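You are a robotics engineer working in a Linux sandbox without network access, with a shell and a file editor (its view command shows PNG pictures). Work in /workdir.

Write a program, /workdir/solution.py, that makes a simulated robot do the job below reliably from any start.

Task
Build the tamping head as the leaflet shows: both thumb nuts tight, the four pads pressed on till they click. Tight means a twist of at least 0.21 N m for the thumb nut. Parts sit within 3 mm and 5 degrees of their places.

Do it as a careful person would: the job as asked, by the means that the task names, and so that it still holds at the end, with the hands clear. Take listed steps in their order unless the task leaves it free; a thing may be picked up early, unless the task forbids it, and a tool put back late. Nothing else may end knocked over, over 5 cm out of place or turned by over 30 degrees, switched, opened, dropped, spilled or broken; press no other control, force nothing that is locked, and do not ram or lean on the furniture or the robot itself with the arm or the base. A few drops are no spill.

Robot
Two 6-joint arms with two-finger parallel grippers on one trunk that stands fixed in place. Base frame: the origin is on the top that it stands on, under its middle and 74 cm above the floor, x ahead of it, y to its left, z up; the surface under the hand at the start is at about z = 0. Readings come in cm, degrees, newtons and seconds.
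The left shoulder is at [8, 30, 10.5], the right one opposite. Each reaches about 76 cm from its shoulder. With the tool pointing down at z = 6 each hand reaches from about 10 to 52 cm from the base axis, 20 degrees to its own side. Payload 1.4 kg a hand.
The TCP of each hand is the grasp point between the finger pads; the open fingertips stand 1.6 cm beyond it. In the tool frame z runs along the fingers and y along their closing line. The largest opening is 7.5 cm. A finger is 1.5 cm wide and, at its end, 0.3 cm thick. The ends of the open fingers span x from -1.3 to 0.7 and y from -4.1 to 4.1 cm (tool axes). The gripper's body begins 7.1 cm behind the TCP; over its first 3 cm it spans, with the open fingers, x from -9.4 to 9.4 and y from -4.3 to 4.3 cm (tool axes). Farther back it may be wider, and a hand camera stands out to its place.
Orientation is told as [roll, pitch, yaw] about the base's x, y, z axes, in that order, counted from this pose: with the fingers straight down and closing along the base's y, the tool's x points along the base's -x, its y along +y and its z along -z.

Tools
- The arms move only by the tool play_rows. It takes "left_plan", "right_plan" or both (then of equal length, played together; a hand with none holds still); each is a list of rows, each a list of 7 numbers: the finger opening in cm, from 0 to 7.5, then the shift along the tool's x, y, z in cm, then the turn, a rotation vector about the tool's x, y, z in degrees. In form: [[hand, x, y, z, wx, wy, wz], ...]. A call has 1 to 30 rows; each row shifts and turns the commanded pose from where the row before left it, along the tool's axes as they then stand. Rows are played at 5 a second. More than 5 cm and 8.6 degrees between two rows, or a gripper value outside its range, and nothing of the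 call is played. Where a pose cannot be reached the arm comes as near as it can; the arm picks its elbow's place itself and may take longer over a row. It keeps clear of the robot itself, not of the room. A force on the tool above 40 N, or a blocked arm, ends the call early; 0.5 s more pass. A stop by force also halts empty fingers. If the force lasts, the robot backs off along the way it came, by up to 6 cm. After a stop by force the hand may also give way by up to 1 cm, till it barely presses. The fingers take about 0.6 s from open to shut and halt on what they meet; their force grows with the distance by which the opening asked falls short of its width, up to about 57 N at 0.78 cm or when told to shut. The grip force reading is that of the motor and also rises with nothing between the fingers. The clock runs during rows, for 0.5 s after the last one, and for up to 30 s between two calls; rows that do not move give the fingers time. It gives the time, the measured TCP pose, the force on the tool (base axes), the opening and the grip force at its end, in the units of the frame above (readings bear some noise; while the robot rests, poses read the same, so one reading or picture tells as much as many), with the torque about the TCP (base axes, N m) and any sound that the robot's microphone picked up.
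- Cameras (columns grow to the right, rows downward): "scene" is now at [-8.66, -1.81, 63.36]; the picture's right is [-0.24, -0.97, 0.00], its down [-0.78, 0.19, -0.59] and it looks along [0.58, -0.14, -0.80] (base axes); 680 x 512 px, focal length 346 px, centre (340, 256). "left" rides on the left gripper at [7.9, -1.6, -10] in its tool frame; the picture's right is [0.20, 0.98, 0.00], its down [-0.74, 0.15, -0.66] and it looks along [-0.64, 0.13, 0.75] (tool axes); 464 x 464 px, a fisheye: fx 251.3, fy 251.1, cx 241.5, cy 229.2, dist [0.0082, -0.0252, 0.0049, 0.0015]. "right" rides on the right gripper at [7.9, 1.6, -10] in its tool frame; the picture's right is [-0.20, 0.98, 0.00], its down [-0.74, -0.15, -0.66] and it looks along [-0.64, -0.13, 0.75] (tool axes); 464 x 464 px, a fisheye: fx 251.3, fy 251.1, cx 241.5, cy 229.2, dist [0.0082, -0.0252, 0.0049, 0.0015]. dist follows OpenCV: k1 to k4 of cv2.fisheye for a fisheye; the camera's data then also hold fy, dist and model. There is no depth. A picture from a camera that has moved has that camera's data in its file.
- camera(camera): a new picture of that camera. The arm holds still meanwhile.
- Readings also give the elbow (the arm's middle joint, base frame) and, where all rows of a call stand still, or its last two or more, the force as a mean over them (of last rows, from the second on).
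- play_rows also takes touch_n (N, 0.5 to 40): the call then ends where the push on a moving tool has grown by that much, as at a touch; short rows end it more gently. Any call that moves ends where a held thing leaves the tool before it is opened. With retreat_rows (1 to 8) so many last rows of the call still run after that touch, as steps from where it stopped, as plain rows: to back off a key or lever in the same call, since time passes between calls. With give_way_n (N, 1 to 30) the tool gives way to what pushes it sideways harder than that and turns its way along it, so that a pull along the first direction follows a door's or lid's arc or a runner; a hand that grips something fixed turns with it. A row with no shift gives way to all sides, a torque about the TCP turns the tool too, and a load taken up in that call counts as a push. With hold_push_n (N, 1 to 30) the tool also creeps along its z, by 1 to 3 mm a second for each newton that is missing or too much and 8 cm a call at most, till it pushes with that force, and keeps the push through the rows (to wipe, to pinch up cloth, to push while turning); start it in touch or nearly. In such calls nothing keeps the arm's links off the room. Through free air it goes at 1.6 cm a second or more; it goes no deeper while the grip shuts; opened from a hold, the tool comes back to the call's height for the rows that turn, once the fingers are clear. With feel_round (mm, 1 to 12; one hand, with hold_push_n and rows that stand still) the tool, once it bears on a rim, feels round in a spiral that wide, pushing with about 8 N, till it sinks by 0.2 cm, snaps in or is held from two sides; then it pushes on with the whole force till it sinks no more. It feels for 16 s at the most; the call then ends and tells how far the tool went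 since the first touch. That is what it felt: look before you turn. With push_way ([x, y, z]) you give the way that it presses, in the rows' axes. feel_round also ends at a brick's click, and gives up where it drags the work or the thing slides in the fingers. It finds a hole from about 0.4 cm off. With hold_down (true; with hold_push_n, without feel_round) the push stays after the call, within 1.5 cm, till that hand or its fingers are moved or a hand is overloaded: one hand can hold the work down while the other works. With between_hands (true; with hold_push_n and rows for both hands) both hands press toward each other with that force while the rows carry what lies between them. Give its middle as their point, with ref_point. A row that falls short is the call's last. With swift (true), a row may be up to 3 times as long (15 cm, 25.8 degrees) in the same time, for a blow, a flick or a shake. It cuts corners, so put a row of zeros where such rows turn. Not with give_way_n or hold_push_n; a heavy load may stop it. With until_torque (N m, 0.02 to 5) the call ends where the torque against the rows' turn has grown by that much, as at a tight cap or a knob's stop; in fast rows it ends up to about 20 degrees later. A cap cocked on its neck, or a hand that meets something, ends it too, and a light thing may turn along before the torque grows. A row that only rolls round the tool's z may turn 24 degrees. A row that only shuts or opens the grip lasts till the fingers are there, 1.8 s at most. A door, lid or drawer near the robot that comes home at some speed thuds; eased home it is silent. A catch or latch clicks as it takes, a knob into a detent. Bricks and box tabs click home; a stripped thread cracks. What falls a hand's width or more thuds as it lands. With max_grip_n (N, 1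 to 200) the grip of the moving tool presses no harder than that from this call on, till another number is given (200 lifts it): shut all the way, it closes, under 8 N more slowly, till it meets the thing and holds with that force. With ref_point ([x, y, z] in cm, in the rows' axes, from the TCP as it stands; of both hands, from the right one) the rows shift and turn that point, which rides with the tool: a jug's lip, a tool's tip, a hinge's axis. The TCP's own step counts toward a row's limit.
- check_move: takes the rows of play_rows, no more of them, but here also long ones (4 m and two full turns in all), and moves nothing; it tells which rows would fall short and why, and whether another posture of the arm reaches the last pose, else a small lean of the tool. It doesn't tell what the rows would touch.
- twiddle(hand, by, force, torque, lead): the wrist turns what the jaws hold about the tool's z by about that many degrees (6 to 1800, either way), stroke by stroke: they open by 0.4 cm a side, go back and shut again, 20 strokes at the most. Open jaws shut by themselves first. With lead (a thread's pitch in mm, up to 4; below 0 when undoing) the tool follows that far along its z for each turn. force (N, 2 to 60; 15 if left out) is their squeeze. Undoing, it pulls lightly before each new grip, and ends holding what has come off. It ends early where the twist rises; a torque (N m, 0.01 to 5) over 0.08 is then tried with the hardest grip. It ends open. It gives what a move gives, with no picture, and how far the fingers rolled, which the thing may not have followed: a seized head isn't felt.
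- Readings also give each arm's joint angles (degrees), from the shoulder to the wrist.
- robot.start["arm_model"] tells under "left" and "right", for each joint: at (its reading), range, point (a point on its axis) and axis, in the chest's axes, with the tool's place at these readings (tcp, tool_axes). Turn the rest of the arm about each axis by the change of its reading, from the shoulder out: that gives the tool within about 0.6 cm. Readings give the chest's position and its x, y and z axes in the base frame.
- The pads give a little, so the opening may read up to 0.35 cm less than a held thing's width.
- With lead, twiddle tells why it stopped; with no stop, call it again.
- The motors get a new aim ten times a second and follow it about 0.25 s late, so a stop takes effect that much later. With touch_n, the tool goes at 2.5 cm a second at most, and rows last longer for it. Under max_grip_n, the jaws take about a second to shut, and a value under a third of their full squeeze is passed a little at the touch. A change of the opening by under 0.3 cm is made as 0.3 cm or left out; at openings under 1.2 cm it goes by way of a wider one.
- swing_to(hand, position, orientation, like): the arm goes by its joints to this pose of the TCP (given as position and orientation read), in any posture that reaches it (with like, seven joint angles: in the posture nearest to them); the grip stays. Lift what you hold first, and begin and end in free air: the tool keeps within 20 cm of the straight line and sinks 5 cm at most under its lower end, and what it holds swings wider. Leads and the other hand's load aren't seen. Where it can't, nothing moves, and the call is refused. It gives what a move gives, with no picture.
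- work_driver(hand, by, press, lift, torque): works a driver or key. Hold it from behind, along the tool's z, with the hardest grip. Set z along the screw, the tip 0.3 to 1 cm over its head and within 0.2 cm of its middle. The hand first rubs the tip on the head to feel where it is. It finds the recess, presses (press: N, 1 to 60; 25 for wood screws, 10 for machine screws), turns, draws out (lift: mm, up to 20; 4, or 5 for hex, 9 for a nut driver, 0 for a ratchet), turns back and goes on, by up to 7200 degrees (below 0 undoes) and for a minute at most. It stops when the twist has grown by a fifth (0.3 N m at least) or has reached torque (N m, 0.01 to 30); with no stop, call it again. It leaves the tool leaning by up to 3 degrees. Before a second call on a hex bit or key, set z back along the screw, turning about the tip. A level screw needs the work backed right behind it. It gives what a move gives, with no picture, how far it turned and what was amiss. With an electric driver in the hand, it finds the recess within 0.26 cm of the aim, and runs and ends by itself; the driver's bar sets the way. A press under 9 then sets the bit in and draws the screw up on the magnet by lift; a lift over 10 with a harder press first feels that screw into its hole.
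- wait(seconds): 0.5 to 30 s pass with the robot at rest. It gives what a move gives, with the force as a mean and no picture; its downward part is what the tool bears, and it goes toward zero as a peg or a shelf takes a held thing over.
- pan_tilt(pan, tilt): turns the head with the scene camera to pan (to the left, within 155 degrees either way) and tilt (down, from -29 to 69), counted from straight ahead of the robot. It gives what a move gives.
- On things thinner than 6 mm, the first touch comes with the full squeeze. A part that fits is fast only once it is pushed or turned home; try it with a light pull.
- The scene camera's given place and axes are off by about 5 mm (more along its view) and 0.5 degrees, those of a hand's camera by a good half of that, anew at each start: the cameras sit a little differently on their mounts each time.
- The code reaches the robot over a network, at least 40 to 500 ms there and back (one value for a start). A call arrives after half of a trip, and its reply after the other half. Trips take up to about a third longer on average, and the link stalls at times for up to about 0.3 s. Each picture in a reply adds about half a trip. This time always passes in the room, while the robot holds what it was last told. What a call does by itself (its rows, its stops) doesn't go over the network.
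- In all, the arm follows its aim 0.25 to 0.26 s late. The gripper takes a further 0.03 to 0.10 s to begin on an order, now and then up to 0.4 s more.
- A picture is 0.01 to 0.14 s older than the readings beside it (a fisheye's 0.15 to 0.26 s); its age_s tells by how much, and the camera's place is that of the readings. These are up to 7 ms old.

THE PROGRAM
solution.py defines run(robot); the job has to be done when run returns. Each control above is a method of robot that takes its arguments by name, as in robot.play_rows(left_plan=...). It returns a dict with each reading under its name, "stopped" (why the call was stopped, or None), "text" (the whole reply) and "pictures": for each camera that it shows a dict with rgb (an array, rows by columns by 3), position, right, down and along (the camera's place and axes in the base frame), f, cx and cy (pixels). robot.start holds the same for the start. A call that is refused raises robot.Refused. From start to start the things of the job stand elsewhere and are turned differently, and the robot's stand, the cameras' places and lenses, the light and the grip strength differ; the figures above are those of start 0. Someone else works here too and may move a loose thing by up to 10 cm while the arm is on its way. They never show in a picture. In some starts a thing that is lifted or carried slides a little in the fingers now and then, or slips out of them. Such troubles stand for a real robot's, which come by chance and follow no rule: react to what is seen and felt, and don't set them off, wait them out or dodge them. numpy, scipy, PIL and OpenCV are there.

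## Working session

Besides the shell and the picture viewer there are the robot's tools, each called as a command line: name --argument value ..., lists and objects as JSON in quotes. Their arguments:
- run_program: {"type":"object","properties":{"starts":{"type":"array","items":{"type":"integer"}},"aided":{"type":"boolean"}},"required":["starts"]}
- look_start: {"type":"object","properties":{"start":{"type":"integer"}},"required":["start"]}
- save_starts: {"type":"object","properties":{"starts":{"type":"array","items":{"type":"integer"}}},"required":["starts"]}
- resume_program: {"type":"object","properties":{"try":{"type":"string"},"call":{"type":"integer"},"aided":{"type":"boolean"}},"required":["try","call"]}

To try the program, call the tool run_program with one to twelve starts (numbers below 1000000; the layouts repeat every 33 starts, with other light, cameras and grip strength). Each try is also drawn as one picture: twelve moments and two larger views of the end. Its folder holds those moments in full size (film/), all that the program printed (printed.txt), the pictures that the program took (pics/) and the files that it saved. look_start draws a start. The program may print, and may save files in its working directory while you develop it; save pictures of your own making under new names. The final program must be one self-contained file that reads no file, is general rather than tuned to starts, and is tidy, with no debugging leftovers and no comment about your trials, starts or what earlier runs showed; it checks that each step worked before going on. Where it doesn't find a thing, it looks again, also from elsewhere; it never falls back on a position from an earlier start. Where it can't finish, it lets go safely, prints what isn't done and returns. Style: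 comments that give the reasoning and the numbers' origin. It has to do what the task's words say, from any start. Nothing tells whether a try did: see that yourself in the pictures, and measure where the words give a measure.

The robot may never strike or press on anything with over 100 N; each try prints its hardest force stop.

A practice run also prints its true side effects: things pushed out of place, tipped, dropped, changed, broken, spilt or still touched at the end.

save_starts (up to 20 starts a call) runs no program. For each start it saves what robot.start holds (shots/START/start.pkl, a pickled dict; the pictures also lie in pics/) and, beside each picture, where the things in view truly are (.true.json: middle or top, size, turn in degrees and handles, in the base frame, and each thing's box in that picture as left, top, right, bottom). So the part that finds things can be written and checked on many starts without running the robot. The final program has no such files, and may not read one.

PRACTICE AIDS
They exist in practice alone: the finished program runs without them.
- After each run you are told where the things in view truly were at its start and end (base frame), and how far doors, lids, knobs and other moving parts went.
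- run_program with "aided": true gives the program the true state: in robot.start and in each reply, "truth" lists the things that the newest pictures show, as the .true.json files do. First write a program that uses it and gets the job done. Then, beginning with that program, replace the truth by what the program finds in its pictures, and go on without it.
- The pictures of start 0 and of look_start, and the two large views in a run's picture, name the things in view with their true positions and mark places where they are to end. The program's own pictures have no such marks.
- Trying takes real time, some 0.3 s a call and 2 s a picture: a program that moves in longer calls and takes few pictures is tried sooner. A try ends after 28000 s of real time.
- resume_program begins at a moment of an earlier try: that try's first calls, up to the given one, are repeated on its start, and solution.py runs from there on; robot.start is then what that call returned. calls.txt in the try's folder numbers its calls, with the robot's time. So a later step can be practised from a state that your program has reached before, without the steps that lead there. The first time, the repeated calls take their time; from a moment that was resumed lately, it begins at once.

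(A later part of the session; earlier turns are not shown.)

```bash
cd /workdir && cat src/1_geometry.py src/2_parts.py
```

```text
"""Builds the tamping head as its leaflet shows.

Order: four barrels onto the manifold's spigots, four piston rods into the barrels, the guide
plate over rods and studs, two thumb nuts tight, four pads pressed on.

The scene camera finds the parts roughly. Each arm then learns the errors of its readings by
looking at the manifold, and every grasp and every joining is aimed with the hand's camera, by
fitting the known outlines of the parts to the edges in the picture.

Units: cm, degrees, newtons. A pose is a 4 x 4 matrix. A part's own frame has its origin in the
middle of its foot and z up; for the manifold and the plate, x runs along the length.
"""
import copy
import itertools

import cv2
import numpy as np
from scipy.spatial import ConvexHull
from scipy.spatial.transform import Rotation

X, Y, Z = np.eye(3)
DOWN = np.diag([-1.0, 1.0, -1.0])  # the tool's axes at orientation [0, 0, 0]


class Trouble(Exception):
    """A step did not work out."""


# ---------------------------------------------------------------------------- geometry

def pose(turn=(0, 0, 0), place=(0, 0, 0)):
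    """A pose from a rotation vector in degrees, or poses from rotation matrices, and a position."""
    turn = np.asarray(turn, float)
    if turn.ndim == 1:
        turn = cv2.Rodrigues(np.radians(turn))[0]
    result = np.zeros(np.broadcast_shapes(turn.shape[:-2], np.shape(place)[:-1]) + (4, 4))
    result[..., :3, :3], result[..., :3, 3], result[..., 3, 3] = turn, place, 1
    return result


def shift(x=0.0, y=0.0, z=0.0):
    return pose(np.eye(3), (x, y, z))


def turns(axis, angles):
    """Rotation matrices about one axis."""
    skew, angles = np.cross(np.eye(3), axis), np.radians(angles)[..., None, None]
    return np.eye(3) + np.sin(angles) * skew + (1 - np.cos(angles)) * (skew @ skew)


def rotated(turn, vectors):
    return np.einsum('...ij,...j->...i', turn, vectors)


def inv(frame):
    back = np.swapaxes(frame[..., :3, :3], -1, -2)
    return pose(back, -rotated(back, frame[..., :3, 3]))


def carry(frame, points):
    """Points given in a frame (or in each of many), expressed in that frame's parent."""
    origin = frame[:3, 3] if frame.ndim == 2 else frame[..., None, :3, 3]
    return np.asarray(points, float) @ np.swapaxes(frame[..., :3, :3], -1, -2) + origin


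def to_pose(step):
    """A step is a shift and a rotation vector, six numbers."""
    return pose(step[3:], step[:3])


def to_step(frame):
    turn = Rotation.from_matrix(frame[..., :3, :3]).as_rotvec(degrees=True)
    return np.concatenate([frame[..., :3, 3], turn], -1)


def squared_up(axes):
    """The rotation nearest to three axes that were read with rounding."""
    return Rotation.from_matrix(np.transpose(axes)).as_matrix()


def turned_about(frame, turn, point):
    """The frame after a turn (base axes) about a point."""
    return pose(turn, point) @ shift(*-np.asarray(point)) @ frame


def heading(vector):
    return np.degrees(np.arctan2(vector[1], vector[0]))


def angle_about(axis, start, end):
    """The turn about an axis that takes one direction to the side of another."""
    along = (start * axis).sum(-1) * (end * axis).sum(-1)
    return np.degrees(np.arctan2((np.cross(start, end) * axis).sum(-1), (start * end).sum(-1) - along))


def wrap(angle):
    return (angle + 180) % 360 - 180


def length(vectors):
    return np.linalg.norm(vectors, axis=-1)


def unit(vectors):
    return vectors / (length(vectors)[..., None] + 1e-12)


def circle(count):
    angle = np.arange(count) * 2 * np.pi / count
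    return np.c_[np.cos(angle), np.sin(angle), np.zeros(count)]


def box(xs, ys, zs):
    return np.array(list(itertools.product(xs, ys, zs)), float)


def drum(radius, low, high, x=0.0):
    return np.vstack([circle(12) * radius * 1.02 + (x, 0, z) for z in (low, high)])


class Solid:
    """A convex body, for clearances and for what hides what in a picture."""

    def __init__(self, corners, planes=None):
        self.corners = np.asarray(corners, float)
        if planes is None:
            planes = np.unique(ConvexHull(self.corners).equations.round(5), axis=0)
        self.planes = planes

    def at(self, frame):
        return Solid(carry(frame, self.corners), self.planes @ inv(frame))

    def distance(self, points):
        """Negative inside; beside a corner it errs on the small side."""
        return (points @ self.planes[:, :3].T + self.planes[:, 3]).max(-1)

    def hides(self, eye, points, margin):
        """Whether the body, grown by margin, lies between the eye and each point."""
        start = self.planes[:, :3] @ eye + self.planes[:, 3] - margin
        rate = (points - eye) @ self.planes[:, :3].T + 1e-12
        cut = -start / rate
        enter = np.where(rate < 0, cut, 0).max(1)
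        leave = np.where(rate > 0, cut, 1).min(1)
        return np.maximum(enter, 0) < np.minimum(leave, 1)


def hidden(solids, eye, points, margin=0.1):
    result = np.zeros(len(points), bool)
    for solid in solids:
        result |= solid.hides(eye, points, margin)
    return result


# ---------------------------------------------------------------------------- the parts

# Sizes as measured on the parts.
PORTS = (-9.0, -3.0, 3.0, 9.0)  # spigots, and the plate's bushes, along the manifold
STUDS = (-13.8, 13.8)
DECK = 2.4  # the manifold's top face
SPIGOT_TOP = 3.05
STUD_TOP = 9.9
BARREL_TOP = DECK + 5.0
ROD_TOP = SPIGOT_TOP + 7.6
PLATE_TOP = BARREL_TOP + 1.2

# Colour weights on the balanced picture. Each is high on the inside of an edge, and scaled so
# that a clear edge drops by 2 or more.
LIGHT = np.array([1, 0, 0]) / 25  # metal and white; the mat has little red
STEEL = np.array([0, 0, 1]) / 22  # the same, where it borders on orange
DARK = np.array([0, -1, 0]) / 15
BLUE = np.array([-0.6, -0.4, 1]) / 11
BRASS = np.array([0.6, 0.4, -1]) / 14
ORANGE = np.array([1, -0.6, -0.4]) / 14
UNGREEN = np.array([1, -1, 0]) / 14  # grey, which in the shade is no lighter than the mat

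# An outline is a table of edge samples: point, tangent, outward direction, colour weight.


def straight(start, end, outward, colour, spacing=0.3):
    start, end = np.array(start, float), np.array(end, float)
    count = max(2, int(length(end - start) / spacing))
    points = start + np.outer((np.arange(count) + 0.5) / count, end - start)
    rest = np.r_[(end - start) / length(end - start), outward, colour]
    return np.c_[points, np.tile(rest, (count, 1))]


def ring(radius, z, colour, x=0.0, count=32):
    out = circle(count)
    return np.c_[out * radius + (x, 0, z), np.cross(Z, out), out, np.tile(colour, (count, 1))]


def near(edges, eye):
    return edges[((eye - edges[:, :3]) * edges[:, 6:9]).sum(1) > 0]


def far(edges, eye):
    return edges[((eye - edges[:, :3]) * edges[:, 6:9]).sum(1) <= 0]


def flanks(radius, low, high, colour, eye, spacing=0.25):
    """The two sides of an upright cylinder as the eye sees them."""
    away = max(length(eye[:2]), 1e-6)
    towards, share = eye * (1, 1, 0) / away, min(radius / away, 1.0)
    sides = [towards * share + sign * np.sqrt(1 - share ** 2) * np.cross(Z, towards) for sign in (1, -1)]
    return np.vstack([straight(out * radius + low * Z, out * radius + high * Z, out, colour, spacing) for out in sides])


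def stripe(radius, low, high, colour, eye):
    """Both edges of a stripe round an upright cylinder, where it faces the eye."""
    edges = [near(ring(radius, z, colour, count=24), eye / 2) for z in (low, high)]
    edges[0][:, 6:9], edges[1][:, 6:9] = -Z, Z
    return np.vstack(edges)


def silhouette(radius, low, high, colour, eye):
    top = (far if eye[2] > high else near)(ring(radius, high, colour), eye)
    foot = (near if eye[2] > low else far)(ring(radius, low, colour), eye)
    top[:, 8], foot[:, 8] = 1, -1
    return np.vstack([top, foot, flanks(radius, low, high, colour, eye)])


def rectangle(half_x, half_y, z, colour):
    return np.vstack(
        [straight((-half_x, s * half_y, z), (half_x, s * half_y, z), s * Y, colour, 0.4) for s in (1, -1)]
        + [straight((s * half_x, -half_y, z), (s * half_x, half_y, z), s * X, colour, 0.25) for s in (1, -1)])


def manifold_outline(eye):
    holes = [ring(0.2, SPIGOT_TOP, -LIGHT, x, 10) for x in PORTS]
    tips = [ring(0.39, STUD_TOP, LIGHT, x, 12) for x in STUDS]
    return np.vstack([rectangle(15.5, 2.83, DECK, LIGHT)] + holes + tips)


def barrel_outline(eye):
    return silhouette(1.58, 0.0, 4.95, BLUE, eye)


def mouth_outline(eye):
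    """Of a barrel on the manifold only the rim is true; the bright metal eats into its other edges."""
    return far(ring(1.6, 5.0, BLUE), eye)


def tip_outline(eye):
    """A piston rod's chamfered tip and the dark groove under it."""
    return np.vstack([near(ring(0.59, 7.45, LIGHT, count=20), eye), far(ring(0.48, 7.6, LIGHT, count=20), eye),
                      near(ring(0.59, 7.06, LIGHT, count=12), eye)])


def rod_outline(eye):
    piston = ring(1.21, 1.5, STEEL)
    shank = Solid(drum(0.6, 1.5, 7.6))  # it mirrors its surroundings and shows no edge of its own
    return np.vstack([piston[~shank.hides(eye, piston[:, :3], 0.05)], near(ring(1.26, 0.6, ORANGE), eye),
                      tip_outline(eye)])


def plate_outline(eye):
    top, foot = rectangle(15.5, 2.2, 1.2, DARK), rectangle(15.5, 2.2, 0.0, DARK)
    bushes = [ring(radius, 1.2, sign * LIGHT, x, 20) for x in PORTS for radius, sign in ((0.97, 1), (0.62, -1))]
    return np.vstack([far(top, eye), near(foot, eye)] + bushes)


def nut_outline(eye):
    return np.vstack([silhouette(1.48, 0.7, 1.7, BRASS, eye), ring(0.4, 1.7, -BRASS, count=16)])


def pad_outline(eye):
    """From above its rim shows; from close beside it, the two grooves round it and the hub under it."""
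    slope = np.degrees(np.arctan2(eye[2] - 1.8, length(eye[:2]) - 2.1))
    edges = [near(ring(2.1, 1.18, LIGHT + UNGREEN), eye)]
    hub = [flanks(1.15, 0, 1.1, 2 * UNGREEN, eye, 0.15)]
    if slope > 10:
        edges.append(far(ring(2.1, 2.5, LIGHT + UNGREEN), eye))
        hub.append(near(ring(1.15, 0, 2 * UNGREEN, count=20), eye))
    if slope > 15:
        edges.append(flanks(2.1, 1.18, 2.5, LIGHT + UNGREEN, eye))
    if slope < 40 and length(eye) < 20:
        edges += [stripe(2.1, z, z + 0.27, -1.5 * LIGHT, eye) for z in (1.42, 1.92)]
    else:
        edges.append(near(ring(2.1, 2.48, LIGHT), eye))
    if slope < 25:
        edges += [table[~Solid(drum(2.1, 1.18, 2.5)).hides(eye, table[:, :3], 0)] for table in hub]
    return np.vstack(edges)


def holder_outline(eye):
    return np.vstack([far(rectangle(9.4, 2.2, 1.6, DARK), eye), near(rectangle(9.4, 2.2, 0.0, DARK), eye)])


def leaflet_outline(eye):
    """The front edge, and the sides as far up as the mat lies behind them."""
    return np.vstack([straight((-20, 0, 0), (20, 0, 0), -Y, LIGHT, 0.5)]
                     + [straight((s * 21, 0.7, 2), (s * 21, 5.5, 10), s * X, LIGHT, 0.5) for s in (1, -1)])


def turned_outline(pieces, eye, holes=()):
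    """A round part from any side: the silhouette of its cylinders (radius, low, high, colour), and
    the holes in its ends (radius, z, colour)."""
    tables = [ring(*hole, count=16) for hole in holes if (eye[2] > hole[1]) == (hole[1] > 0)]
    for piece, other in zip(pieces, pieces[::-1]):
        edges = silhouette(*piece, eye)
        tables.append(edges[~Solid(drum(*other[:3])).hides(eye, 2 * edges[:, :3] - eye, 0)])
    return np.vstack(tables)


def fallen_rod_outline(eye):
    """The seal, and the bright middle of the shank, whose flanks mirror the mat."""
    return np.vstack([stripe(1.26, 0.55, 1.05, ORANGE, eye), flanks(0.45, 2.0, 7.3, LIGHT + UNGREEN, eye)])


def fallen_nut_outline(eye):
    return turned_outline([(1.48, 0.7, 1.7, BRASS), (0.78, 0, 0.7, BRASS)], eye, [(0.4, z, -LIGHT) for z in (0, 1.7)])


def fallen_pad_outline(eye):
    edges = turned_outline([(2.1, 1.18, 2.5, LIGHT + UNGREEN), (1.15, 0, 1.18, LIGHT + UNGREEN)], eye, [(0.6, 0, -LIGHT)])
    return np.vstack([edges, near(ring(2.1, 2.48, LIGHT), eye)]) if eye[2] > 2.5 + length(eye[:2]) / 2 else edges


def column(radius, heights):
    return [(0, 0, z, radius) for z in heights]


class Kind:
    """bodies: its convex pieces. balls: a cover of it (x, y, z, radius) for when it is carried.
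    width and grip: how wide it is between the fingers, and how high above its foot they pinch it.
    weight: in newtons. symmetry: after how many degrees of yaw it looks the same; 0 if it is round.
    give: by how much, at most, a grip reads short of its width.
    tilts and fallen: how far its axis may be from the upright once it has fallen over, and its outline then."""

    def __init__(self, name, outline, bodies, balls=(), width=None, grip=None, weight=None, symmetry=0, give=0.5,
                 tilts=(), fallen=None):
        self.name, self.outline, self.balls, self.symmetry = name, outline, np.array(balls), symmetry
        self.width, self.grip, self.weight, self.give = width, grip, weight, give
        self.tilts, self.fallen = (0, *tilts), fallen
        self.solids, self.corners = [Solid(corners) for corners in bodies], np.vstack(bodies)
        self.top = self.corners[:, 2].max()

    def resting(self, tilt, yaw, site):
        """The frame in which it rests on the mat with its middle over a site. Its y axis is level."""
        turn = turns(Z, yaw) @ turns(Y, tilt)
        lowest = (self.corners @ turns(Y, tilt)[2]).min()
        return pose(turn, (site - turn[..., 2] * self.top / 2) * (1, 1, 0) - lowest * Z)

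    def fills(self, gap):
        """Whether shut fingers that are this far apart have such a part between them."""
        return -self.give < gap - self.width < 0.25


MANIFOLD = Kind('manifold', manifold_outline,
                [box((-15.5, 15.5), (-2.8, 2.8), (0, DECK)), box((-9.7, 9.7), (-3.4, 3.4), (0, 1.7))]
                + [drum(0.4, DECK, STUD_TOP, x) for x in STUDS], symmetry=180)
BARREL = Kind('barrel', barrel_outline, [drum(1.6, 0, 5.0)], column(1.8, (1.3, 2.5, 3.7)), 3.2, 3.2, 0.4,
              tilts=[90], fallen=barrel_outline)
ROD = Kind('piston rod', rod_outline, [drum(1.25, 0, 1.5), drum(0.6, 1.5, 7.6)],
           column(1.3, [0.9]) + column(0.7, (2.5, 4, 5.5, 7)), 1.2, 6.1, 0.7, tilts=[96], fallen=fallen_rod_outline)
PLATE = Kind('guide plate', plate_outline, [box((-15.5, 15.5), (-2.2, 2.2), (0, 1.2))],
             np.c_[box(np.linspace(-15, 15, 21), (-1.6, 1.6), [0.6]), np.full(42, 0.8)], 4.4, 1.1, 4.2, 180)
NUT = Kind('thumb nut', nut_outline, [drum(1.5, 0.65, 1.7), drum(0.8, 0, 0.65)], column(1.5, [1.2]), 3.0, 1.35, 0.6,
           tilts=[90, 47, 180], fallen=fallen_nut_outline)
PAD = Kind('pad', pad_outline, [drum(2.1, 1.1, 2.5), drum(1.2, 0, 1.1)], column(2.1, [1.8]), 4.2, 1.7, 0.3,
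           give=1.5, tilts=[90, 45, 180], fallen=fallen_pad_outline)

# Things to keep clear of, with a margin for how roughly they are found. The leaflet's frame lies in
# the middle of its front edge; it leans back along y by 30 degrees, and the wall stands 22 cm behind that edge.
HOLDER = Kind('piston holder', holder_outline, [box((-9.7, 9.7), (-2.5, 2.5), (0, 1.8))], symmetry=180)
CARTON = Kind('carton', None, [box((-9.5, 9.5), (-7.5, 7.5), (0, 9))], symmetry=180)
LEAFLET = Kind('leaflet', leaflet_outline,
               [np.vstack([box((-22, 22), (-1.2, 21), [0]), box((-22, 22), (14.2, 18), [27.5])]),
                box((-150, 150), (20, 60), (0, 150))], symmetry=360)


class Thing:
    def __init__(self, kind, frame, doubt=1.0):
        self.kind, self.frame, self.doubt = kind, frame, doubt  # doubt: how far off it may stand, one deviation

    @property
    def place(self):
        return self.frame[:3, 3]

    @property
    def site(self):
        """The point of the mat under its middle."""
        return carry(self.frame, self.kind.top / 2 * Z) * (1, 1, 0)

    @property
    def tilt(self):
        """The nearest of the tilts at which it can rest."""
        actual = np.degrees(np.arccos(np.clip(self.frame[2, 2], -1, 1)))
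        return min(self.kind.tilts, key=lambda tilt: abs(tilt - actual))

    @property
    def outline(self):
        return self.kind.fallen if self.tilt else self.kind.outline

    def solids(self, parent=np.eye(4)):
        return [solid.at(parent @ self.frame) for solid in self.kind.solids]


def joint_outline(things):
    """The outline of several things, without the edges that they hide from each other."""
    solids = [thing.solids() for thing in things]

    def outline(eye):
        tables = []
        for thing, own in zip(things, solids):
            own_outline = mouth_outline if thing.kind is BARREL else thing.kind.outline
            edges = own_outline(carry(inv(thing.frame), eye))
            turn = thing.frame[:3, :3].T
            edges = np.c_[carry(thing.frame, edges[:, :3]), edges[:, 3:6] @ turn, edges[:, 6:9] @ turn, edges[:, 9:]]
            others = [solid for group in solids if group is not own for solid in group]
            tables.append(edges[~hidden(others, eye, edges[:, :3])])
        return np.vstack(tables)
    return outline
```

```bash
cd /workdir && cat src/3_sight.py src/3b_spot.py
```

```text
# ---------------------------------------------------------------------------- pictures

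MAT_GREEN = 94  # the mat's green in a well exposed picture
EDGE_NOISE = 0.9  # px; well above the scatter, as neighbouring samples share their errors


def deviations(*sizes):
    return np.diag(np.square(sizes))


class View:
    """A picture with its lens, its brightness evened out by that of the green mat."""

    def __init__(self, picture):
        self.frame = pose(squared_up([picture['right'], picture['down'], picture['along']]), picture['position'])
        self.focal = np.array([picture['f'], picture.get('fy', picture['f'])])
        self.centre = np.array([picture['cx'], picture['cy']]) - 0.5
        self.fisheye = picture.get('dist')
        self.blockers = []  # solids in the base frame that may stand in the way
        image = np.asarray(picture['rgb'], np.float32)
        red, green, blue = cv2.split(cv2.blur(image, (5, 5)) + 1)
        mat = (green > red + 10) & (green > 1.12 * red) & (green > 0.95 * blue)
        self.image = image * float(np.clip(MAT_GREEN / np.median(green[mat]), 0.8, 1.35)) if mat.sum() > 500 else image

    def bend(self, angle):
        square, k = angle ** 2, self.fisheye
        return 1 + square * (k[0] + square * (k[1] + square * (k[2] + square * k[3])))

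    def pixels(self, points):
        """Pixels of points in the base frame."""
        local = carry(inv(self.frame), points)
        if self.fisheye is None:
            return local[..., :2] / np.maximum(local[..., 2:], 1e-3) * self.focal + self.centre
        off = length(local[..., :2]) + 1e-9
        angle = np.arctan2(off, local[..., 2])
        scale = angle * self.bend(np.minimum(angle, 1.3)) / off
        return local[..., :2] * scale[..., None] * self.focal + self.centre

    def on_level(self, pixels, z):
        """Where the rays of these pixels meet the height z (far away if they never do)."""
        flat = (np.asarray(pixels, float) - self.centre) / self.focal
        forward = np.ones(flat.shape[:-1])
        if self.fisheye is not None:
            angle = off = length(flat) + 1e-9
            for _ in range(6):
                angle = off / self.bend(angle)
            flat, forward = flat * (np.sin(angle) / off)[..., None], np.cos(angle)
        ray = np.concatenate([flat, forward[..., None]], -1) @ self.frame[:3, :3].T
        return self.eye + ray * (z - self.eye[2]) / np.minimum(ray[..., 2:], -1e-3)

    @property
    def eye(self):
        return self.frame[:3, 3]

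    def shows(self, points, border=4):
        pixels = self.pixels(points)
        inside = ((pixels > border) & (pixels < np.array(self.image.shape[1::-1]) - border)).all(-1)
        if self.fisheye is not None:  # the lens's image circle ends 62 degrees off its axis
            inside &= length(pixels - self.centre) < 268 - border
        return inside & ~hidden(self.blockers, self.eye, points)

    def colours(self, pixels):
        """Colours at an array of pixels (two or more leading axes); NaN outside the picture."""
        grid = np.asarray(pixels, np.float32).reshape(-1, pixels.shape[-2], 2)
        found = cv2.remap(self.image, grid[..., 0], grid[..., 1], cv2.INTER_LINEAR, borderValue=[np.nan] * 4)
        return found.reshape(pixels.shape[:-1] + (3,))

    def visible(self, frame, outline):
        edges = outline(carry(inv(frame), self.eye))
        return edges[self.shows(carry(frame, edges[:, :3]))]

    def drawn(self, frame, edges):
        """The pixels of an outline's samples, and their outward normals in the picture."""
        pixels = self.pixels(carry(frame, edges[:, :3]))
        along = self.pixels(carry(frame, edges[:, :3] + 0.01 * edges[:, 3:6])) - pixels
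        out = self.pixels(carry(frame, edges[:, :3] + 0.01 * edges[:, 6:9])) - pixels
        normals = along[:, ::-1] * (1, -1) / (length(along)[:, None] + 1e-12)
        return pixels, normals * np.sign((normals * out).sum(1))[:, None]

    def rates(self, frame, points):
        """How the pixels of points move with a step of their frame: points x 2 x 6."""
        pixels = self.pixels(carry(frame, points))
        return np.stack([(self.pixels(carry(frame @ to_pose(step), points)) - pixels) / 1e-3
                         for step in np.eye(6) * 1e-3], -1)

    def edges_near(self, pixels, normals, colours, reach):
        """For each sample the edge of its colour within reach: its pixel and its strength."""
        steps = np.arange(-reach - 1.5, reach + 1.51, 0.5)
        across = pixels[:, None] + steps[:, None] * normals[:, None]
        aside = (normals[:, ::-1] * (0.8, -0.8))[:, None]
        profile = sum(self.colours(across + k * aside) for k in (-1, 0, 1)) / 3
        change = np.nan_to_num(profile[:, :-4] - profile[:, 4:])
        drop = (change * colours[:, None]).sum(-1)
        steps, each = steps[2:-2], np.arange(len(pixels))
        peaks = drop[:, 1:-1] * (drop[:, 1:-1] >= drop[:, :-2]) * (drop[:, 1:-1] > drop[:, 2:])
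        best = np.argmax(peaks * np.exp(-0.5 * (steps[1:-1] / reach) ** 2), 1) + 1
        before, top, after = (drop[each, best + k] for k in (-1, 0, 1))
        offset = steps[best] + np.clip(0.25 * (before - after) / np.minimum(before - 2 * top + after, -1e-6), -0.5, 0.5)
        return pixels + offset[:, None] * normals, peaks[each, best - 1]

    def search(self, frame, outline, spread):
        """Coarse to fine, the pose whose outline meets the most edges. spread is the covariance
        of the step, in its own frame, that takes frame to the true pose."""
        root, reach, strayed = np.linalg.cholesky(spread), np.inf, np.zeros(6)
        while reach > 2.3:
            edges = self.visible(frame, outline)
            if len(edges) < 8:
                break
            edges = edges[np.linspace(0, len(edges) - 1, min(len(edges), 120)).astype(int)]
            pixels, normals = self.drawn(frame, edges)
            rates = self.rates(frame, edges[:, :3]) @ root
            squares, axes = np.linalg.eigh(np.einsum('npk,npl->kl', rates, rates) / len(edges))
            sizes = np.sqrt(np.maximum(squares, 1e-9))  # px for one deviation along each axis
            widths = np.minimum(3 * sizes, reach)
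            gauge = 1.5  # half the px between tries, widened till there are few enough of them
            while np.prod(2 * np.round(widths / gauge / 2) + 1) > 15000:
                gauge *= 1.1
            counts = np.round(widths / gauge / 2)
            grid = np.meshgrid(*(np.arange(-n, n + 1) * 2 * gauge / size for n, size in zip(counts, sizes)))
            steps = np.stack(grid, -1).reshape(-1, 6) @ axes.T
            moved = pixels + (steps @ rates.reshape(-1, 6).T).reshape(len(steps), -1, 2)
            change = self.colours(moved - 1.3 * gauge * normals) - self.colours(moved + 1.3 * gauge * normals)
            score = np.clip(np.nan_to_num(np.einsum('snc,nc->sn', change, edges[:, 9:])), -1, 2.5).mean(1)
            best = steps[np.argmax(score - 0.012 * ((strayed + steps) ** 2).sum(1))]
            frame, strayed, reach = frame @ to_pose(root @ best), strayed + best, min(reach / 2, 3 * gauge) * (gauge > 1.5)
        return frame

    def find(self, expected, outline, spread):
        return self.fit(expected, outline, spread, self.search(expected, outline, spread), (6, 4, 3, 2, 2))

    def fit(self, expected, outline, spread, start=None, reaches=(4, 3, 2, 2)):
        """Fits an outline to the picture's edges, held towards expected by spread."""
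        prior = np.linalg.inv(spread)
        frame = expected if start is None else start
        edges = self.visible(frame, outline)
        if len(edges) < 8:
            return Fit(expected, spread, 0, 0.0)
        for reach in reaches:
            pixels, normals = self.drawn(frame, edges)
            found, strength = self.edges_near(pixels, normals, edges[:, 9:], reach)
            rates = np.einsum('npk,np->nk', self.rates(frame, edges[:, :3]), normals)
            for power in (1, 1, 2, 2):
                miss = ((found - self.pixels(carry(frame, edges[:, :3]))) * normals).sum(1)
                weight = np.clip(strength - 0.7, 0, 1) / (1 + (miss / (0.35 * reach)) ** 2) ** power / EDGE_NOISE ** 2
                knowledge = prior + rates.T @ (rates * weight[:, None])
                pull = rates.T @ (weight * miss) - prior @ to_step(inv(expected) @ frame)
                frame = frame @ to_pose(np.linalg.solve(knowledge, pull))
        met = (strength > 1) & (abs(miss) < 1)
        return Fit(frame, np.linalg.inv(knowledge), met.sum(), met.mean())


class Fit:
    """A fitted pose, its covariance, and how many (and what share) of the samples met an edge."""

    def __init__(self, frame, covariance, count, share):
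        self.frame, self.covariance, self.count, self.share = frame, covariance, count, share

    def good(self, share=0.5, count=15):
        return bool(self.share >= share and self.count >= count)



# ---------------------------------------------------------------------------- spotting things

CELL = 0.5  # cm; the grid of places that are tried


def hues(image):
    """How much each pixel is of each hue, from 0 to 1. The mat's sheen adds white that changes
    with the way of looking, so the hues are told by differences between the channels."""
    red, green, blue = cv2.split(cv2.GaussianBlur(image, (0, 0), 0.6))

    def all_of(*margins):
        return np.clip(np.minimum.reduce(margins) / 8 + 0.5, 0, 1)

    return {'mat': all_of(green - red - 7, green - 1.08 * red, green - blue + 5, 165 - green),
            'blue': all_of(blue - green - 6, blue - red - 20, blue - 2 * red + 10),
            'brass': all_of(green - blue - 22, green - 1.4 * blue, red - green + 2, 1.45 * green - red),
            'red': all_of(red - green - 6, red - 1.15 * green),
            'light': all_of(red - 95, red - 0.86 * green, blue - 0.72 * red),
            'paper': all_of(red - 85, red - 0.92 * green, 1.6 * blue - red),
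            'print': np.clip((cv2.blur(green, (9, 9)) - green) / 10, 0, 1),
            'white': all_of(red - 150, red - 0.9 * green, blue - 0.8 * red),
            'black': all_of(52 - green, 56 - blue, red + blue - 2 * green + 12),
            'card': all_of(red - 1.06 * green, red - blue - 25, red - 1.3 * blue)}


def patch(half_x, half_y, z, y=0.0):
    return box(np.arange(-half_x, half_x + 0.01, CELL), np.arange(-half_y, half_y + 0.01, CELL) + y, [z])


def disc(radius, z, hole=0.0):
    points = patch(5, 5, z)
    return points[(length(points[:, :2]) <= radius) & (length(points[:, :2]) >= hole)]


def ends(x, half_y, z):
    return box((-x - CELL, -x, x, x + CELL), np.arange(-half_y, half_y + 0.01, CELL), [z])


def sides(half_x, y, z):
    return box(np.arange(-half_x, half_x + 0.01, CELL), (-y, y), [z])


# What tells a thing at a tilt: a hue, level points around its site, and the share of them that has that hue.
# The mat all round tells the parts from their drawings on the leaflet and from the robot.
CUES = {
    (LEAFLET, 0): [('paper', patch(20, 0, 1, 0.5), 0.9), ('paper', patch(20, 0, 12, 6.6), 0.6),
                   ('paper', patch(20, 0, 22, 12.5), 0.6), ('print', patch(19, 4, 8, 4.3), 0.12),
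                   ('mat', patch(21, 0, 0, -1), 0.75), ('mat', ends(22.5, 1.5, 1) + Y, 0.7)],
    (CARTON, 0): [('card', patch(7.5, 5, 8), 0.9)],
    (MANIFOLD, 0): [('light', patch(15, 2.5, DECK), 0.9), ('mat', sides(15, 5, 1.5), 0.7), ('mat', ends(17, 2, 1.5), 0.6)],
    (PLATE, 0): [('black', sides(15, 1.5, 1.2), 0.9), ('mat', sides(15, 3.5, 0.6), 0.8), ('mat', ends(16.5, 1.5, 0.6), 0.7),
                 ('brass', np.vstack([disc(1.05, 1.2, 0.6) + (x, 0, 0) for x in PORTS]), 0.3)],
    (HOLDER, 0): [('black', patch(9, 1.5, 1.6), 0.9), ('mat', sides(9, 3.5, 0.8), 0.8), ('mat', ends(10.5, 1.5, 0.8), 0.8)],
    (PAD, 0): [('white', disc(1.8, 2.5), 0.95), ('mat', disc(3.4, 1.8, 2.8), 0.75)],
    (BARREL, 0): [('blue', disc(1.5, 0.7), 0.7), ('blue', disc(1.5, 4.5), 0.7), ('mat', disc(3.1, 0, 2.5), 0.55),
                  ('mat', disc(3.1, 5, 2.5), 0.4)],
    (NUT, 0): [('brass', disc(1.3, 1.6, 0.4), 0.8), ('mat', disc(2.8, 1.2, 2.2), 0.75)],
    (ROD, 0): [('red', disc(1.5, 0.7, 0.9), 0.2), ('light', disc(1.1, 1.5), 0.45), ('mat', disc(2.8, 0.8, 2.2), 0.7),
               ('light', disc(0.6, 7.5), 0.4)],
    (BARREL, 90): [('blue', patch(2, 1, 2), 0.8), ('mat', sides(2, 3.5, 1.6), 0.7), ('mat', ends(4.5, 1, 1.6), 0.6)],
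    (ROD, 96): [('red', patch(0, 1, 1.6) - 3 * X, 0.5), ('light', patch(2.5, 0, 0.9) + X, 0.75),
                ('mat', sides(2.5, 2, 0.8) + X, 0.75)],
}


def spot(view, kinds, middle, reach):
    """Things of these kinds within reach of a place, each with a score of up to about 1, the best first."""
    steps = np.arange(-reach, reach, CELL)
    grid = np.stack(np.meshgrid(middle[0] + steps, middle[1] + steps, 0, indexing='ij'), -1)[:, :, 0]
    shades, found = hues(view.image), []
    rows, columns = view.image.shape[:2]
    coarse = np.stack(np.meshgrid(np.arange(1.5, columns, 4), np.arange(1.5, rows, 4)), -1)
    covered = hidden(view.blockers, view.eye, view.on_level(coarse.reshape(-1, 2), 0)).reshape(coarse.shape[:2])
    covered = cv2.resize(covered.astype(np.uint8), (columns, rows), interpolation=cv2.INTER_NEAREST) > 0
    for hue, shade in shades.items():  # what is hidden may well be mat, and counts half for the rest
        shade[covered] = 1 if hue == 'mat' else shade[covered] / 2

    def from_above(hue, z):
        pixels = view.pixels(grid + (0, 0, z)).astype(np.float32)
        return cv2.remap(shades[hue], pixels[..., 0], pixels[..., 1], cv2.INTER_LINEAR)

    for (kind, tilt), cues in CUES.items():
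        if kind not in kinds:
            continue
        maps = [from_above(hue, points[0, 2]) for hue, points, _ in cues]
        yaws = np.arange(0, 360, 10) if tilt else np.arange(0, max(kind.symmetry, 1), 4)
        # An upright part may look like a fallen one, and is the likelier.
        scores = np.full((len(yaws), len(steps), len(steps)), 0.65 if tilt else 1, np.float32)
        for score, yaw in zip(scores, yaws):
            for shade, (_, points, share) in zip(maps, cues):
                cells = np.round(points @ turns(Z, yaw).T / CELL).astype(int)[:, :2]
                half = abs(cells).max(0)
                kernel = np.zeros(2 * half + 1, np.float32)
                np.add.at(kernel, tuple((cells + half).T), 1 / len(cells) / share)
                met = cv2.filter2D(shade, -1, kernel, borderType=cv2.BORDER_CONSTANT)
                score *= np.interp(met, (0.4, 1, 1.5), (0, 1, 1.05))
        best = scores.max(0)
        for i, j in np.argwhere((best > 0.3) & (best == cv2.dilate(best, np.ones((9, 9))))):
            found.append((best[i, j], Thing(kind, kind.resting(tilt, yaws[scores[:, i, j].argmax()], grid[i, j]))))
    return sorted(found, key=lambda entry: -entry[0])


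def clash(one, other):
    """Whether two things stand in each other's place."""
    if one.kind is other.kind and length(one.site - other.site) < 3.5:  # parts stand 5 cm apart or more
        return True
    return any(solid.distance(b.site + Z / 2) < 1 for a, b in ((one, other), (other, one)) for solid in a.solids())
```

```bash
cd /workdir && cat src/4_linkage.py src/5_arm.py
```

```text
# ---------------------------------------------------------------------------- the arm's build

SHOULDER = np.array([0, 1, 0, 0, 0, 0])
PITCH = np.array([0, 1, 1, 1, 0, 0])


class Linkage:
    """One arm's kinematics: a swivel, three parallel pitch joints, a sideways tilt and a roll.
    Every method takes one posture or an array of them."""

    def __init__(self, start, side):
        model = start['arm_model'][side]
        chest = pose(squared_up(start['chest axes']), start['chest position'])
        self.moving = [i for i, (low, high) in enumerate(model['range']) if high > low]
        self.rest = np.array(model['at'])[self.moving]
        self.low, self.high = np.array(model['range'])[self.moving].T
        self.limits = self.low + 0.2, self.high - 0.2
        self.points = carry(chest, np.array(model['point'])[self.moving])
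        self.axes = unit(np.array(model['axis'])[self.moving] @ chest[:3, :3].T)
        self.tool = chest @ pose(squared_up(model['tool_axes']), model['tcp'])
        self.straight = self.rest[2] - angle_about(self.axes[1], *np.diff(self.points[1:4], axis=0))  # the elbow
        # The axes of the last two joints meet in the wrist.
        self.wrist = self.points[5] + self.axes[5] * ((self.points[4] - self.points[5]) @ self.axes[5])

    def moved(self, frame):
        """The same arm, moved as a whole."""
        other = copy.copy(self)
        other.points, other.wrist = carry(frame, self.points), carry(frame, self.wrist)
        other.axes, other.tool = self.axes @ frame[:3, :3].T, frame @ self.tool
        return other

    def link(self, joint, angles):
        turn = turns(self.axes[joint], angles)
        return pose(turn, self.points[joint] - turn @ self.points[joint])

    def links(self, joints):
        """How each link is moved from where the model has it."""
        angles = np.moveaxis(joints - self.rest, -1, 0)
        return list(itertools.accumulate((self.link(i, angles[i]) for i in range(6)), np.matmul))

    def place(self, joints):
        return self.links(joints)[-1] @ self.tool

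    def hinges(self, joints):
        """A point on each joint's axis, and the axes."""
        links = np.stack(self.links(joints), -3)
        return rotated(links[..., :3, :3], self.points) + links[..., :3, 3], rotated(links[..., :3, :3], self.axes)

    def levers(self, joints, point):
        """The cm that a point riding with the tool moves for a radian of each joint."""
        points, axes = self.hinges(joints)
        return np.cross(axes, point[..., None, :] - points)

    def loads(self, joints):
        """The weight's torque on each joint (N m), taking some 10 N at the elbow, the wrist and the hand."""
        points, axes = self.hinges(joints)
        hand = (self.place(joints) @ shift(-3.5, 0, -8))[..., :3, 3]
        total = 0
        for last, weight, point in ((1, 11, points[..., 2, :]), (2, 9, points[..., 3, :]), (5, 11, hand)):
            sink = -np.cross(axes, point[..., None, :] - points)[..., 2] / 100
            total = total + weight * sink * (np.arange(6) <= last)
        return total

    def swivel_to(self, point):
        """The first joint's angle that turns the arm towards a point."""
        return self.rest[0] + angle_about(self.axes[0], np.cross(self.axes[1], Z), point - self.points[0])

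    def solve(self, tool):
        """The joint angles for a tool pose, with the elbow up; NaN where it is too far."""
        pitch, (shoulder, elbow, knuckle) = self.axes[1], self.points[1:4]
        moved = tool @ inv(self.tool)
        wrist = rotated(moved[..., :3, :3], self.wrist) + moved[..., :3, 3]
        swivel = self.swivel_to(wrist) - self.rest[0]
        moved = self.link(0, -swivel) @ moved
        wrist = rotated(moved[..., :3, :3], self.wrist) + moved[..., :3, 3]
        pointing = rotated(moved[..., :3, :3], self.axes[5])
        at_rest = angle_about(self.axes[4], pitch, self.axes[5])
        tilt = np.sign(at_rest) * np.degrees(np.arccos(np.clip(pointing @ pitch, -1, 1))) - at_rest
        total = angle_about(pitch, turns(self.axes[4], tilt) @ self.axes[5], pointing)
        reach = wrist + turns(pitch, total) @ (knuckle - self.wrist) - shoulder
        upper, fore = elbow - shoulder, knuckle - elbow
        cosine = (length(reach) ** 2 - upper @ upper - fore @ fore) / (2 * length(upper) * length(fore))
        bend = np.degrees(np.arccos(np.where(abs(cosine) <= 1, cosine, np.nan))) - angle_about(pitch, upper, fore)
        lift = angle_about(pitch, upper + turns(pitch, bend) @ fore, reach)
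        unrolled = turns(pitch, total) @ turns(self.axes[4], tilt)
        roll = angle_about(pointing, unrolled @ self.tool[:3, 0], moved[..., :3, :3] @ self.tool[:3, 0])
        joints = self.rest + np.stack([swivel, lift, bend, total - lift - bend, tilt, roll], -1)
        middle = (self.low + self.high) / 2
        return middle + wrap(joints - middle)

    def swung_up(self, joints, point, height):
        """A posture turned at the shoulder alone, so that a point riding with the tool rises by height."""
        return joints + SHOULDER * np.degrees(height / self.levers(joints, point)[..., 1, 2:])

    def above(self, tool, height):
        """The joint angles for the pose straight above a tool pose; at full stretch, swung up from it."""
        joints = self.solve(shift(z=height) @ tool)
        stretched = ~(joints[..., 2] > self.straight + 15)
        if stretched.any():
            joints[stretched] = self.swung_up(self.solve(tool[stretched]), tool[stretched][:, :3, 3], height)
        return joints

    def leeway(self, joints):
        """Degrees to the nearest end of a joint's range. A straight elbow and a tool that points
        sideways are singular, so those ranges count as shorter."""
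        low = np.maximum(self.low + (0, 0, 0, 0, 25, 0), np.where(np.arange(6) == 2, self.straight + 4, -np.inf))
        spare = np.minimum(joints - low, self.high - joints - (0, 0, 0, 0, 25, 0))
        return np.nan_to_num(spare.min(-1), nan=-90)


# A finger by its depth along the tool's z: its back edge (x) and its thickness. It is cranked
# and pointed; its front edge is straight.
FINGER = np.array([(1.65, -0.4, 0.3), (0.9, -0.9, 0.4), (0.1, -1.6, 0.6), (-0.9, -2.4, 0.9), (-1.9, -3.2, 1.2),
                   (-3.0, -4.0, 1.6), (-4.3, -5.2, 2.3), (-5.8, -6.5, 2.8)])
FINGER_FRONT = 0.7
PINCH = np.array([-0.1, 0.0, 0.9])  # the middle of the fingertips' faces
PALM = Solid(box((-9.4, 0.7), (-6, 6), (-20, -5.8)))


def finger_solids(opening):
    return [Solid([(x, side * (opening / 2 + y), z) for z, back, thick in rows
                   for x in (back, FINGER_FRONT) for y in (0, thick)])
            for side in (1, -1) for rows in (FINGER[:4] + np.outer([1, 0, 0, 0], (0.2, 0, 0)), FINGER[3:])]


def hand_balls(opening, eye):
    """The hand as balls (x, y, z, radius) in the tool's frame. Each finger widens into its carriage."""
    rows = [*FINGER[:6], (-4.4, -6.4, 2.1), (-6.0, -9.0, 2.5), (-7.3, -9.7, 2.7)]
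    fingers = [(x, side * (opening + thick) / 2, z, thick / 2 + 0.05) for z, back, thick in rows for side in (1, -1)
               for x in np.linspace(back + thick / 2, FINGER_FRONT - thick / 4, 2 + int(-back / max(thick, 0.8)))]
    rails = np.c_[box((-7.6, -5.1, -2.6, -0.1), (-2.5, 0, 2.5), [-8.8]), np.full(12, 2.0)]
    motor = [(-4.4, 0, z, 3.5) for z in (-12.0, -15.0, -17.5)]
    camera = [(*eye + (0.5, 0, -0.9), 1.6), (2.2, eye[1] / 3, -11.5, 1.0), (5.2, eye[1] * 2 / 3, -11.3, 1.0)]
    return np.vstack([fingers, rails, motor, camera])


# The upper arm, the forearm and the wrist as balls: after which joint, how far on to the next, radius.
LIMBS = [(1, 0.5, 5), (1, 0.75, 5), (1, 1, 6), (2, 0.25, 5), (2, 0.5, 4.5), (2, 0.75, 4.5), (2, 1, 4.5), (3, 1, 3.5)]
ARM_BALLS = len(LIMBS) + 1


def arm_balls(linkage, joints):
    """The limbs, and the motor that stands out from the wrist."""
    points, axes = linkage.hinges(joints)
    centres = [points[..., i, :] * (1 - share) + points[..., i + 1, :] * share for i, share, _ in LIMBS]
    outward = np.sign((linkage.points[4] - linkage.wrist) @ linkage.axes[4])
    centres.append(points[..., 4, :] + 2.3 * outward * axes[..., 4, :])
    return np.stack(centres, -2), np.r_[np.array(LIMBS)[:, 2], 3.7]


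# ---------------------------------------------------------------------------- moving an arm

# As measured on the joints, in degrees: how far friction lets each trail its command, how that
# grows with each N m of load, how far each N m makes it sag, and how far its link trails the
# motor through play in the gears.
BAND = np.array([0.3, 0.28, 0.3, 0.55, 0.55, 0.45])
BAND_GROWTH = 0.12
SAG = np.array([0, 0.035, 0.02, 0.55, 1.0, 0])
SLACK = np.array([0.17, 0.06, 0.03, 0.03, 0.09, 0.06])
STIFFNESS = np.radians([80, 80, 80, 10, 10, 10])  # N m for each degree of lag
USUAL_LOADS = np.array([0, 7, 4.5, 0, 0, 0])
WIDE_OPEN = 7.5

# What is unknown of an arm, with its spread: each joint's offset (degrees), its change with the
# joint's load (degrees for each N m), the step from the camera's stated mount to its true one,
# and the shift and tilt of the arm as a whole.
ARM_SPREAD = ([0.6, 0.7, 0.7, 2.6, 1.8, 2.8] + [0.01, 0.15, 0.25, 0.35, 0.4, 0.01]
              + [0.25, 0.25, 0.4, 0.35, 0.35, 0.35] + [0.15, 0.15, 0.2, 0.3, 0.4])


class Arm:
    """Joint angles are true ones, as far as known, unless they are called reading or command.
    Those two go with the stated linkage."""

    def __init__(self, robot, side, errors):
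        self.robot, self.side, self.errors = robot, side, errors
        self.stated = self.linkage = Linkage(robot.start, side)
        self.opening, self.held, self.command, self.clicked = WIDE_OPEN, None, None, False
        self.habit = np.zeros((2, 6))  # what this arm adds to the middle and to the width of each band
        self.read(robot.start)
        self.stated_mount = inv(self.stated.place(self.reading)) @ View(robot.start['pictures'][side]).frame

    def read(self, reply):
        self.reply = reply
        turn = Rotation.from_euler('xyz', reply[self.side + '_orientation'], degrees=True).as_matrix() @ DOWN
        told = np.array(reply[self.side + '_joint angles'])[self.linkage.moving]
        # The pose is read to finer steps than the joint angles.
        finer = self.stated.solve(pose(turn, reply[self.side + '_position']))
        self.reading = finer if abs(finer - told).max() < 1 else told
        self.gap = reply[self.side + '_finger_gap']
        self.clicked |= any(sound in str(reply.get('heard')) for sound in ('snap', 'click'))
        if self.command is None or 'commanded pose is now the measured' in reply['text']:
            self.command = self.reading

    def footing(self, errors):
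        """How the arm as a whole is moved from the stated one. At the start the TCP is read in its true
        place, so this takes back the shift that the joints' offsets cause there."""
        tcp = self.stated.tool[:3, 3]
        offset = np.radians(errors[:6]) @ self.stated.levers(self.stated.rest, tcp)
        return shift(*tcp - offset) @ to_pose(np.r_[errors[18:], 0]) @ shift(*-tcp)

    def burden(self, joints):
        """The torque of the held part on each joint; the motors do not know of it."""
        if self.held is None:
            return np.zeros(6)
        middle = self.linkage.place(joints) @ self.held.frame @ np.r_[self.held.kind.balls[:, :3].mean(0), 1]
        return -self.linkage.levers(joints, middle[..., :3])[..., 2] * self.held.kind.weight / 100

    def error(self, joints, errors=None):
        errors = self.errors if errors is None else errors
        return errors[..., :6] + errors[..., 6:12] * (self.linkage.loads(joints) + self.burden(joints) - USUAL_LOADS)

    @property
    def pull(self):
        """For each joint, the way it was last pulled, from -1 to 1."""
        return np.clip((self.command - self.reading) / 0.15, -1, 1)

    @property
    def joints(self):
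        return self.reading + self.error(self.reading) - SLACK * self.pull

    @property
    def tool(self):
        return self.linkage.place(self.joints)

    @property
    def mount(self):
        return self.stated_mount @ to_pose(self.errors[12:18])

    def trail(self, joints, way):
        """How far each joint trails its command while it turns that way. For way 0 it is the middle
        of the band in which friction holds the joint."""
        loads, burden = self.linkage.loads(joints), self.burden(joints)
        width = BAND + BAND_GROWTH * abs(loads + burden) + self.habit[1]
        return way * width - SAG * loads - burden / STIFFNESS + self.habit[0]

    def balls(self, joints, opening, held=None, stated=False):
        """Arm, hand and load as balls: centres for each posture, and radii."""
        linkage = self.stated if stated else self.linkage
        hand = hand_balls(opening, self.mount[:3, 3])
        if held is not None:
            hand = np.vstack([hand, np.c_[carry(held.frame, held.kind.balls[:, :3]), held.kind.balls[:, 3]]])
        centres, radii = arm_balls(linkage, joints)
        return np.concatenate([carry(linkage.place(joints), hand[:, :3]), centres], -2), np.r_[hand[:, 3], radii]

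    def anchor(self):
        """Rows count from the commanded pose, which no reading tells and which drifts; a swing sets it."""
        command = np.clip(self.reading + self.trail(self.reading, 0), *self.linkage.limits)
        tool = self.stated.place(command)
        orientation = Rotation.from_matrix(tool[:3, :3] @ DOWN).as_euler('xyz', degrees=True)
        try:
            reply = self.robot.swing_to(hand=self.side, position=tool[:3, 3].tolist(), orientation=orientation.tolist())
        except self.robot.Refused:
            return
        self.command = command
        self.read(reply)

    def play(self, commands, **options):
        """Plays joint commands, one a row or split where that is too long. Tells whether all were played."""
        path = [self.command]
        for command in commands:
            ends = np.array([path[-1], np.clip(command, *self.linkage.limits)])
            for count in itertools.count(1):
                tools = self.linkage.place(np.linspace(*ends, count + 1))
                steps = to_step(inv(tools[:-1]) @ tools[1:])
                if length(steps[:, :3]).max() < 4 and length(steps[:, 3:]).max() < 8.3:
                    break
            path.extend(np.linspace(*ends, count + 1)[1:])
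        tools = self.linkage.place(np.array(path))
        rows = np.c_[np.full(len(path) - 1, self.opening), to_step(inv(tools[:-1]) @ tools[1:])]
        for first in range(0, len(rows), 30):
            try:
                reply = self.robot.play_rows(**{self.side + '_plan': rows[first:first + 30].tolist()}, **options)
            except self.robot.Refused as refusal:
                raise Trouble(f'a move was refused ({refusal})') from refusal
            self.command = path[min(first + 30, len(rows))]
            self.read(reply)
            if reply['stopped'] or 'out of reach' in reply['text']:
                self.anchor()  # a stop leaves the command some degrees off what is read
                return False
        return True

    def lead(self, path):
        """Commands that lead each joint by what it trails. A joint that need not move is left be."""
        at, command, commands = self.joints, self.command, []
        way = np.zeros(6)
        for goal in path:
            moves = (abs(goal - at) > 0.12) | ((goal - at) * way > 0)
            way, at = np.where(moves, np.sign(goal - at), way), np.where(moves, goal, at)
            reading = goal - self.error(goal - self.errors[:6]) + way * SLACK
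            command = np.where(moves, reading + self.trail(reading, way), command)
            commands.append(command)
        return commands

    def steady(self, commands, free=True, **options):
        """Plays commands and lets the arm come to rest. The robot takes up a small change of the
        command only along with a larger one, so the shoulder's is stirred within its friction.
        A free move, one that touches nothing, shows how far the joints trail."""
        before, last = self.reading, commands[-1]
        recent = last - [self.command, *commands][max(len(commands) - 3, 0)]
        down = recent[1] > 0 if abs(recent[1]) > 1 else last[1] > (before + self.trail(before, 0))[1]
        if len(commands) > 3 and recent[1]:
            down = recent[1] > 0
        stirred = last - SHOULDER * (0.6 if down else -0.6)
        done = self.play([*commands, stirred, last, stirred, last], **options)
        if done and free:
            way = np.sign(recent) * ((self.reading - before) * np.sign(recent) > 0.15) * (abs(recent) > 0.05)
            surprise = np.clip(self.command - self.reading - self.trail(self.reading, way), -0.5, 0.5)
            self.habit = np.clip(self.habit + 0.25 * surprise * (abs(way), way), [[-0.6], [-0.2]], 0.6)
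        return done

    def follow(self, path, **options):
        return self.steady(self.lead(path), **options)

    def line(self, goal, pace, start=None):
        """Postures along the straight line to a tool pose, pace cm (or twice as many degrees) apart."""
        start = self.tool if start is None else start
        step = to_step(inv(start) @ goal)
        count = int(max(length(step[:3]), length(step[3:]) / 2) / pace) + 1
        path = self.linkage.solve(np.array([start @ to_pose(step * (i + 1) / count) for i in range(count)]))
        if self.linkage.leeway(path - self.errors[:6]).min() < 0.5:
            raise Trouble('a straight move is out of reach')
        return path

    def glide(self, goal, pace=1.0, **options):
        return self.follow(self.line(goal, pace), **options)

    def landing(self, goal, point, joints, span):
        """The turns of the shoulder and the wrist that take a point of the tool from where a posture
        has it to where the goal pose has it. With a span, the tool's yaw is brought right too."""
        tool = self.linkage.place(joints)
        spot = carry(tool, point)
        rates = np.radians(np.c_[self.linkage.levers(joints, spot), self.linkage.hinges(joints)[1][:, 2]]).T
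        miss = np.r_[carry(goal, point) - spot, np.radians(to_step(goal @ inv(tool))[5])]
        free = [1, 3, 4, 5] if span else [1, 3, 4]
        change = np.zeros(6)
        change[free] = np.linalg.solve(rates[:len(free), free], miss[:len(free)])
        aside = rates[:, 3:] @ change[3:] * (1, 1, 1, span)
        return change, length(aside)

    def settle(self, goal, point, height, within=0.05, span=0.0):
        """Stops a height above a tool pose, so that lowering by the shoulder alone, with the other
        joints held by their friction, lands a point of the tool within so much of its place.
        The heavy joints move in jerks, so the wrist makes up for their small errors."""
        posture = self.linkage.solve(goal)
        if self.linkage.leeway(posture - self.errors[:6]) < 1:
            raise Trouble('a place is out of reach')
        hover = self.linkage.swung_up(posture, carry(goal, point), height)
        if abs(hover - self.joints).max() > 2.5 and not self.glide(self.linkage.place(hover), 0.7):
            raise Trouble('the way to a place is barred')
        for _ in range(8):
            off = posture - self.joints
            coarse = np.where(abs(off) > (0.35, np.inf, 1.2, np.inf, np.inf, np.inf if span else 1.5), off, 0)
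            change, miss = self.landing(goal, point, self.joints + SHOULDER * off + coarse, span)
            sink = change[1] + hover[1] - self.joints[1]  # what the shoulder lacks of the hovering height
            change = coarse + np.where(abs(change) > 0.05, change, 0)
            change[1] = sink if abs(sink) > 0.55 else 0
            if miss < within and not change[:3].any():
                return True
            self.steady([self.nudged(change)] * 2)
        return False

    def nudged(self, change):
        """The command for a small change of the joints; it errs on the short side. Pitch joints that
        are to stay get the middle of their bands, where a jolt does not shift them."""
        way = np.sign(change)
        lag = np.maximum((self.command - self.reading) * way, self.trail(self.reading, 0.85 * way) * way)
        rest = np.where(PITCH, self.reading + self.trail(self.reading, 0), self.command)
        return np.where(way, self.reading + change + way * lag + SLACK * (way - self.pull), rest)

    def lower(self, point, z, **options):
        """Lowers (or raises) a point of the tool to a height by the shoulder alone."""
        spot = carry(self.tool, point)
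        change = self.linkage.swung_up(self.joints, spot, z - spot[2]) - self.joints
        rest = self.nudged(np.zeros(6))
        start = np.where(SHOULDER, self.reading + self.trail(self.reading, np.sign(change)), rest)
        return self.steady([rest, *np.linspace(start, start + change, 2 + int(abs(z - spot[2]) / 0.3))], **options)

    def pressing(self):
        """By how many degrees the shoulder lags on its way down, beyond what friction explains."""
        return (self.command - self.reading - self.trail(self.reading, 1))[1]

    def relax(self):
        """Takes the push off the joints without moving them."""
        self.play([self.reading + self.trail(self.reading, 0)] * 2)

    def set_opening(self, opening, **options):
        self.opening = opening
        self.play([self.nudged(np.zeros(6))] * (6 if opening == 0 else 2), **options)

    def bearing(self, point, force):
        """The command that makes the tool, as it stands, bear with a force on a point."""
        lag = self.linkage.levers(self.joints, point) @ force / 100 / STIFFNESS
        return self.reading + lag + self.trail(self.reading, np.clip(lag / 0.5, -1, 1))
```

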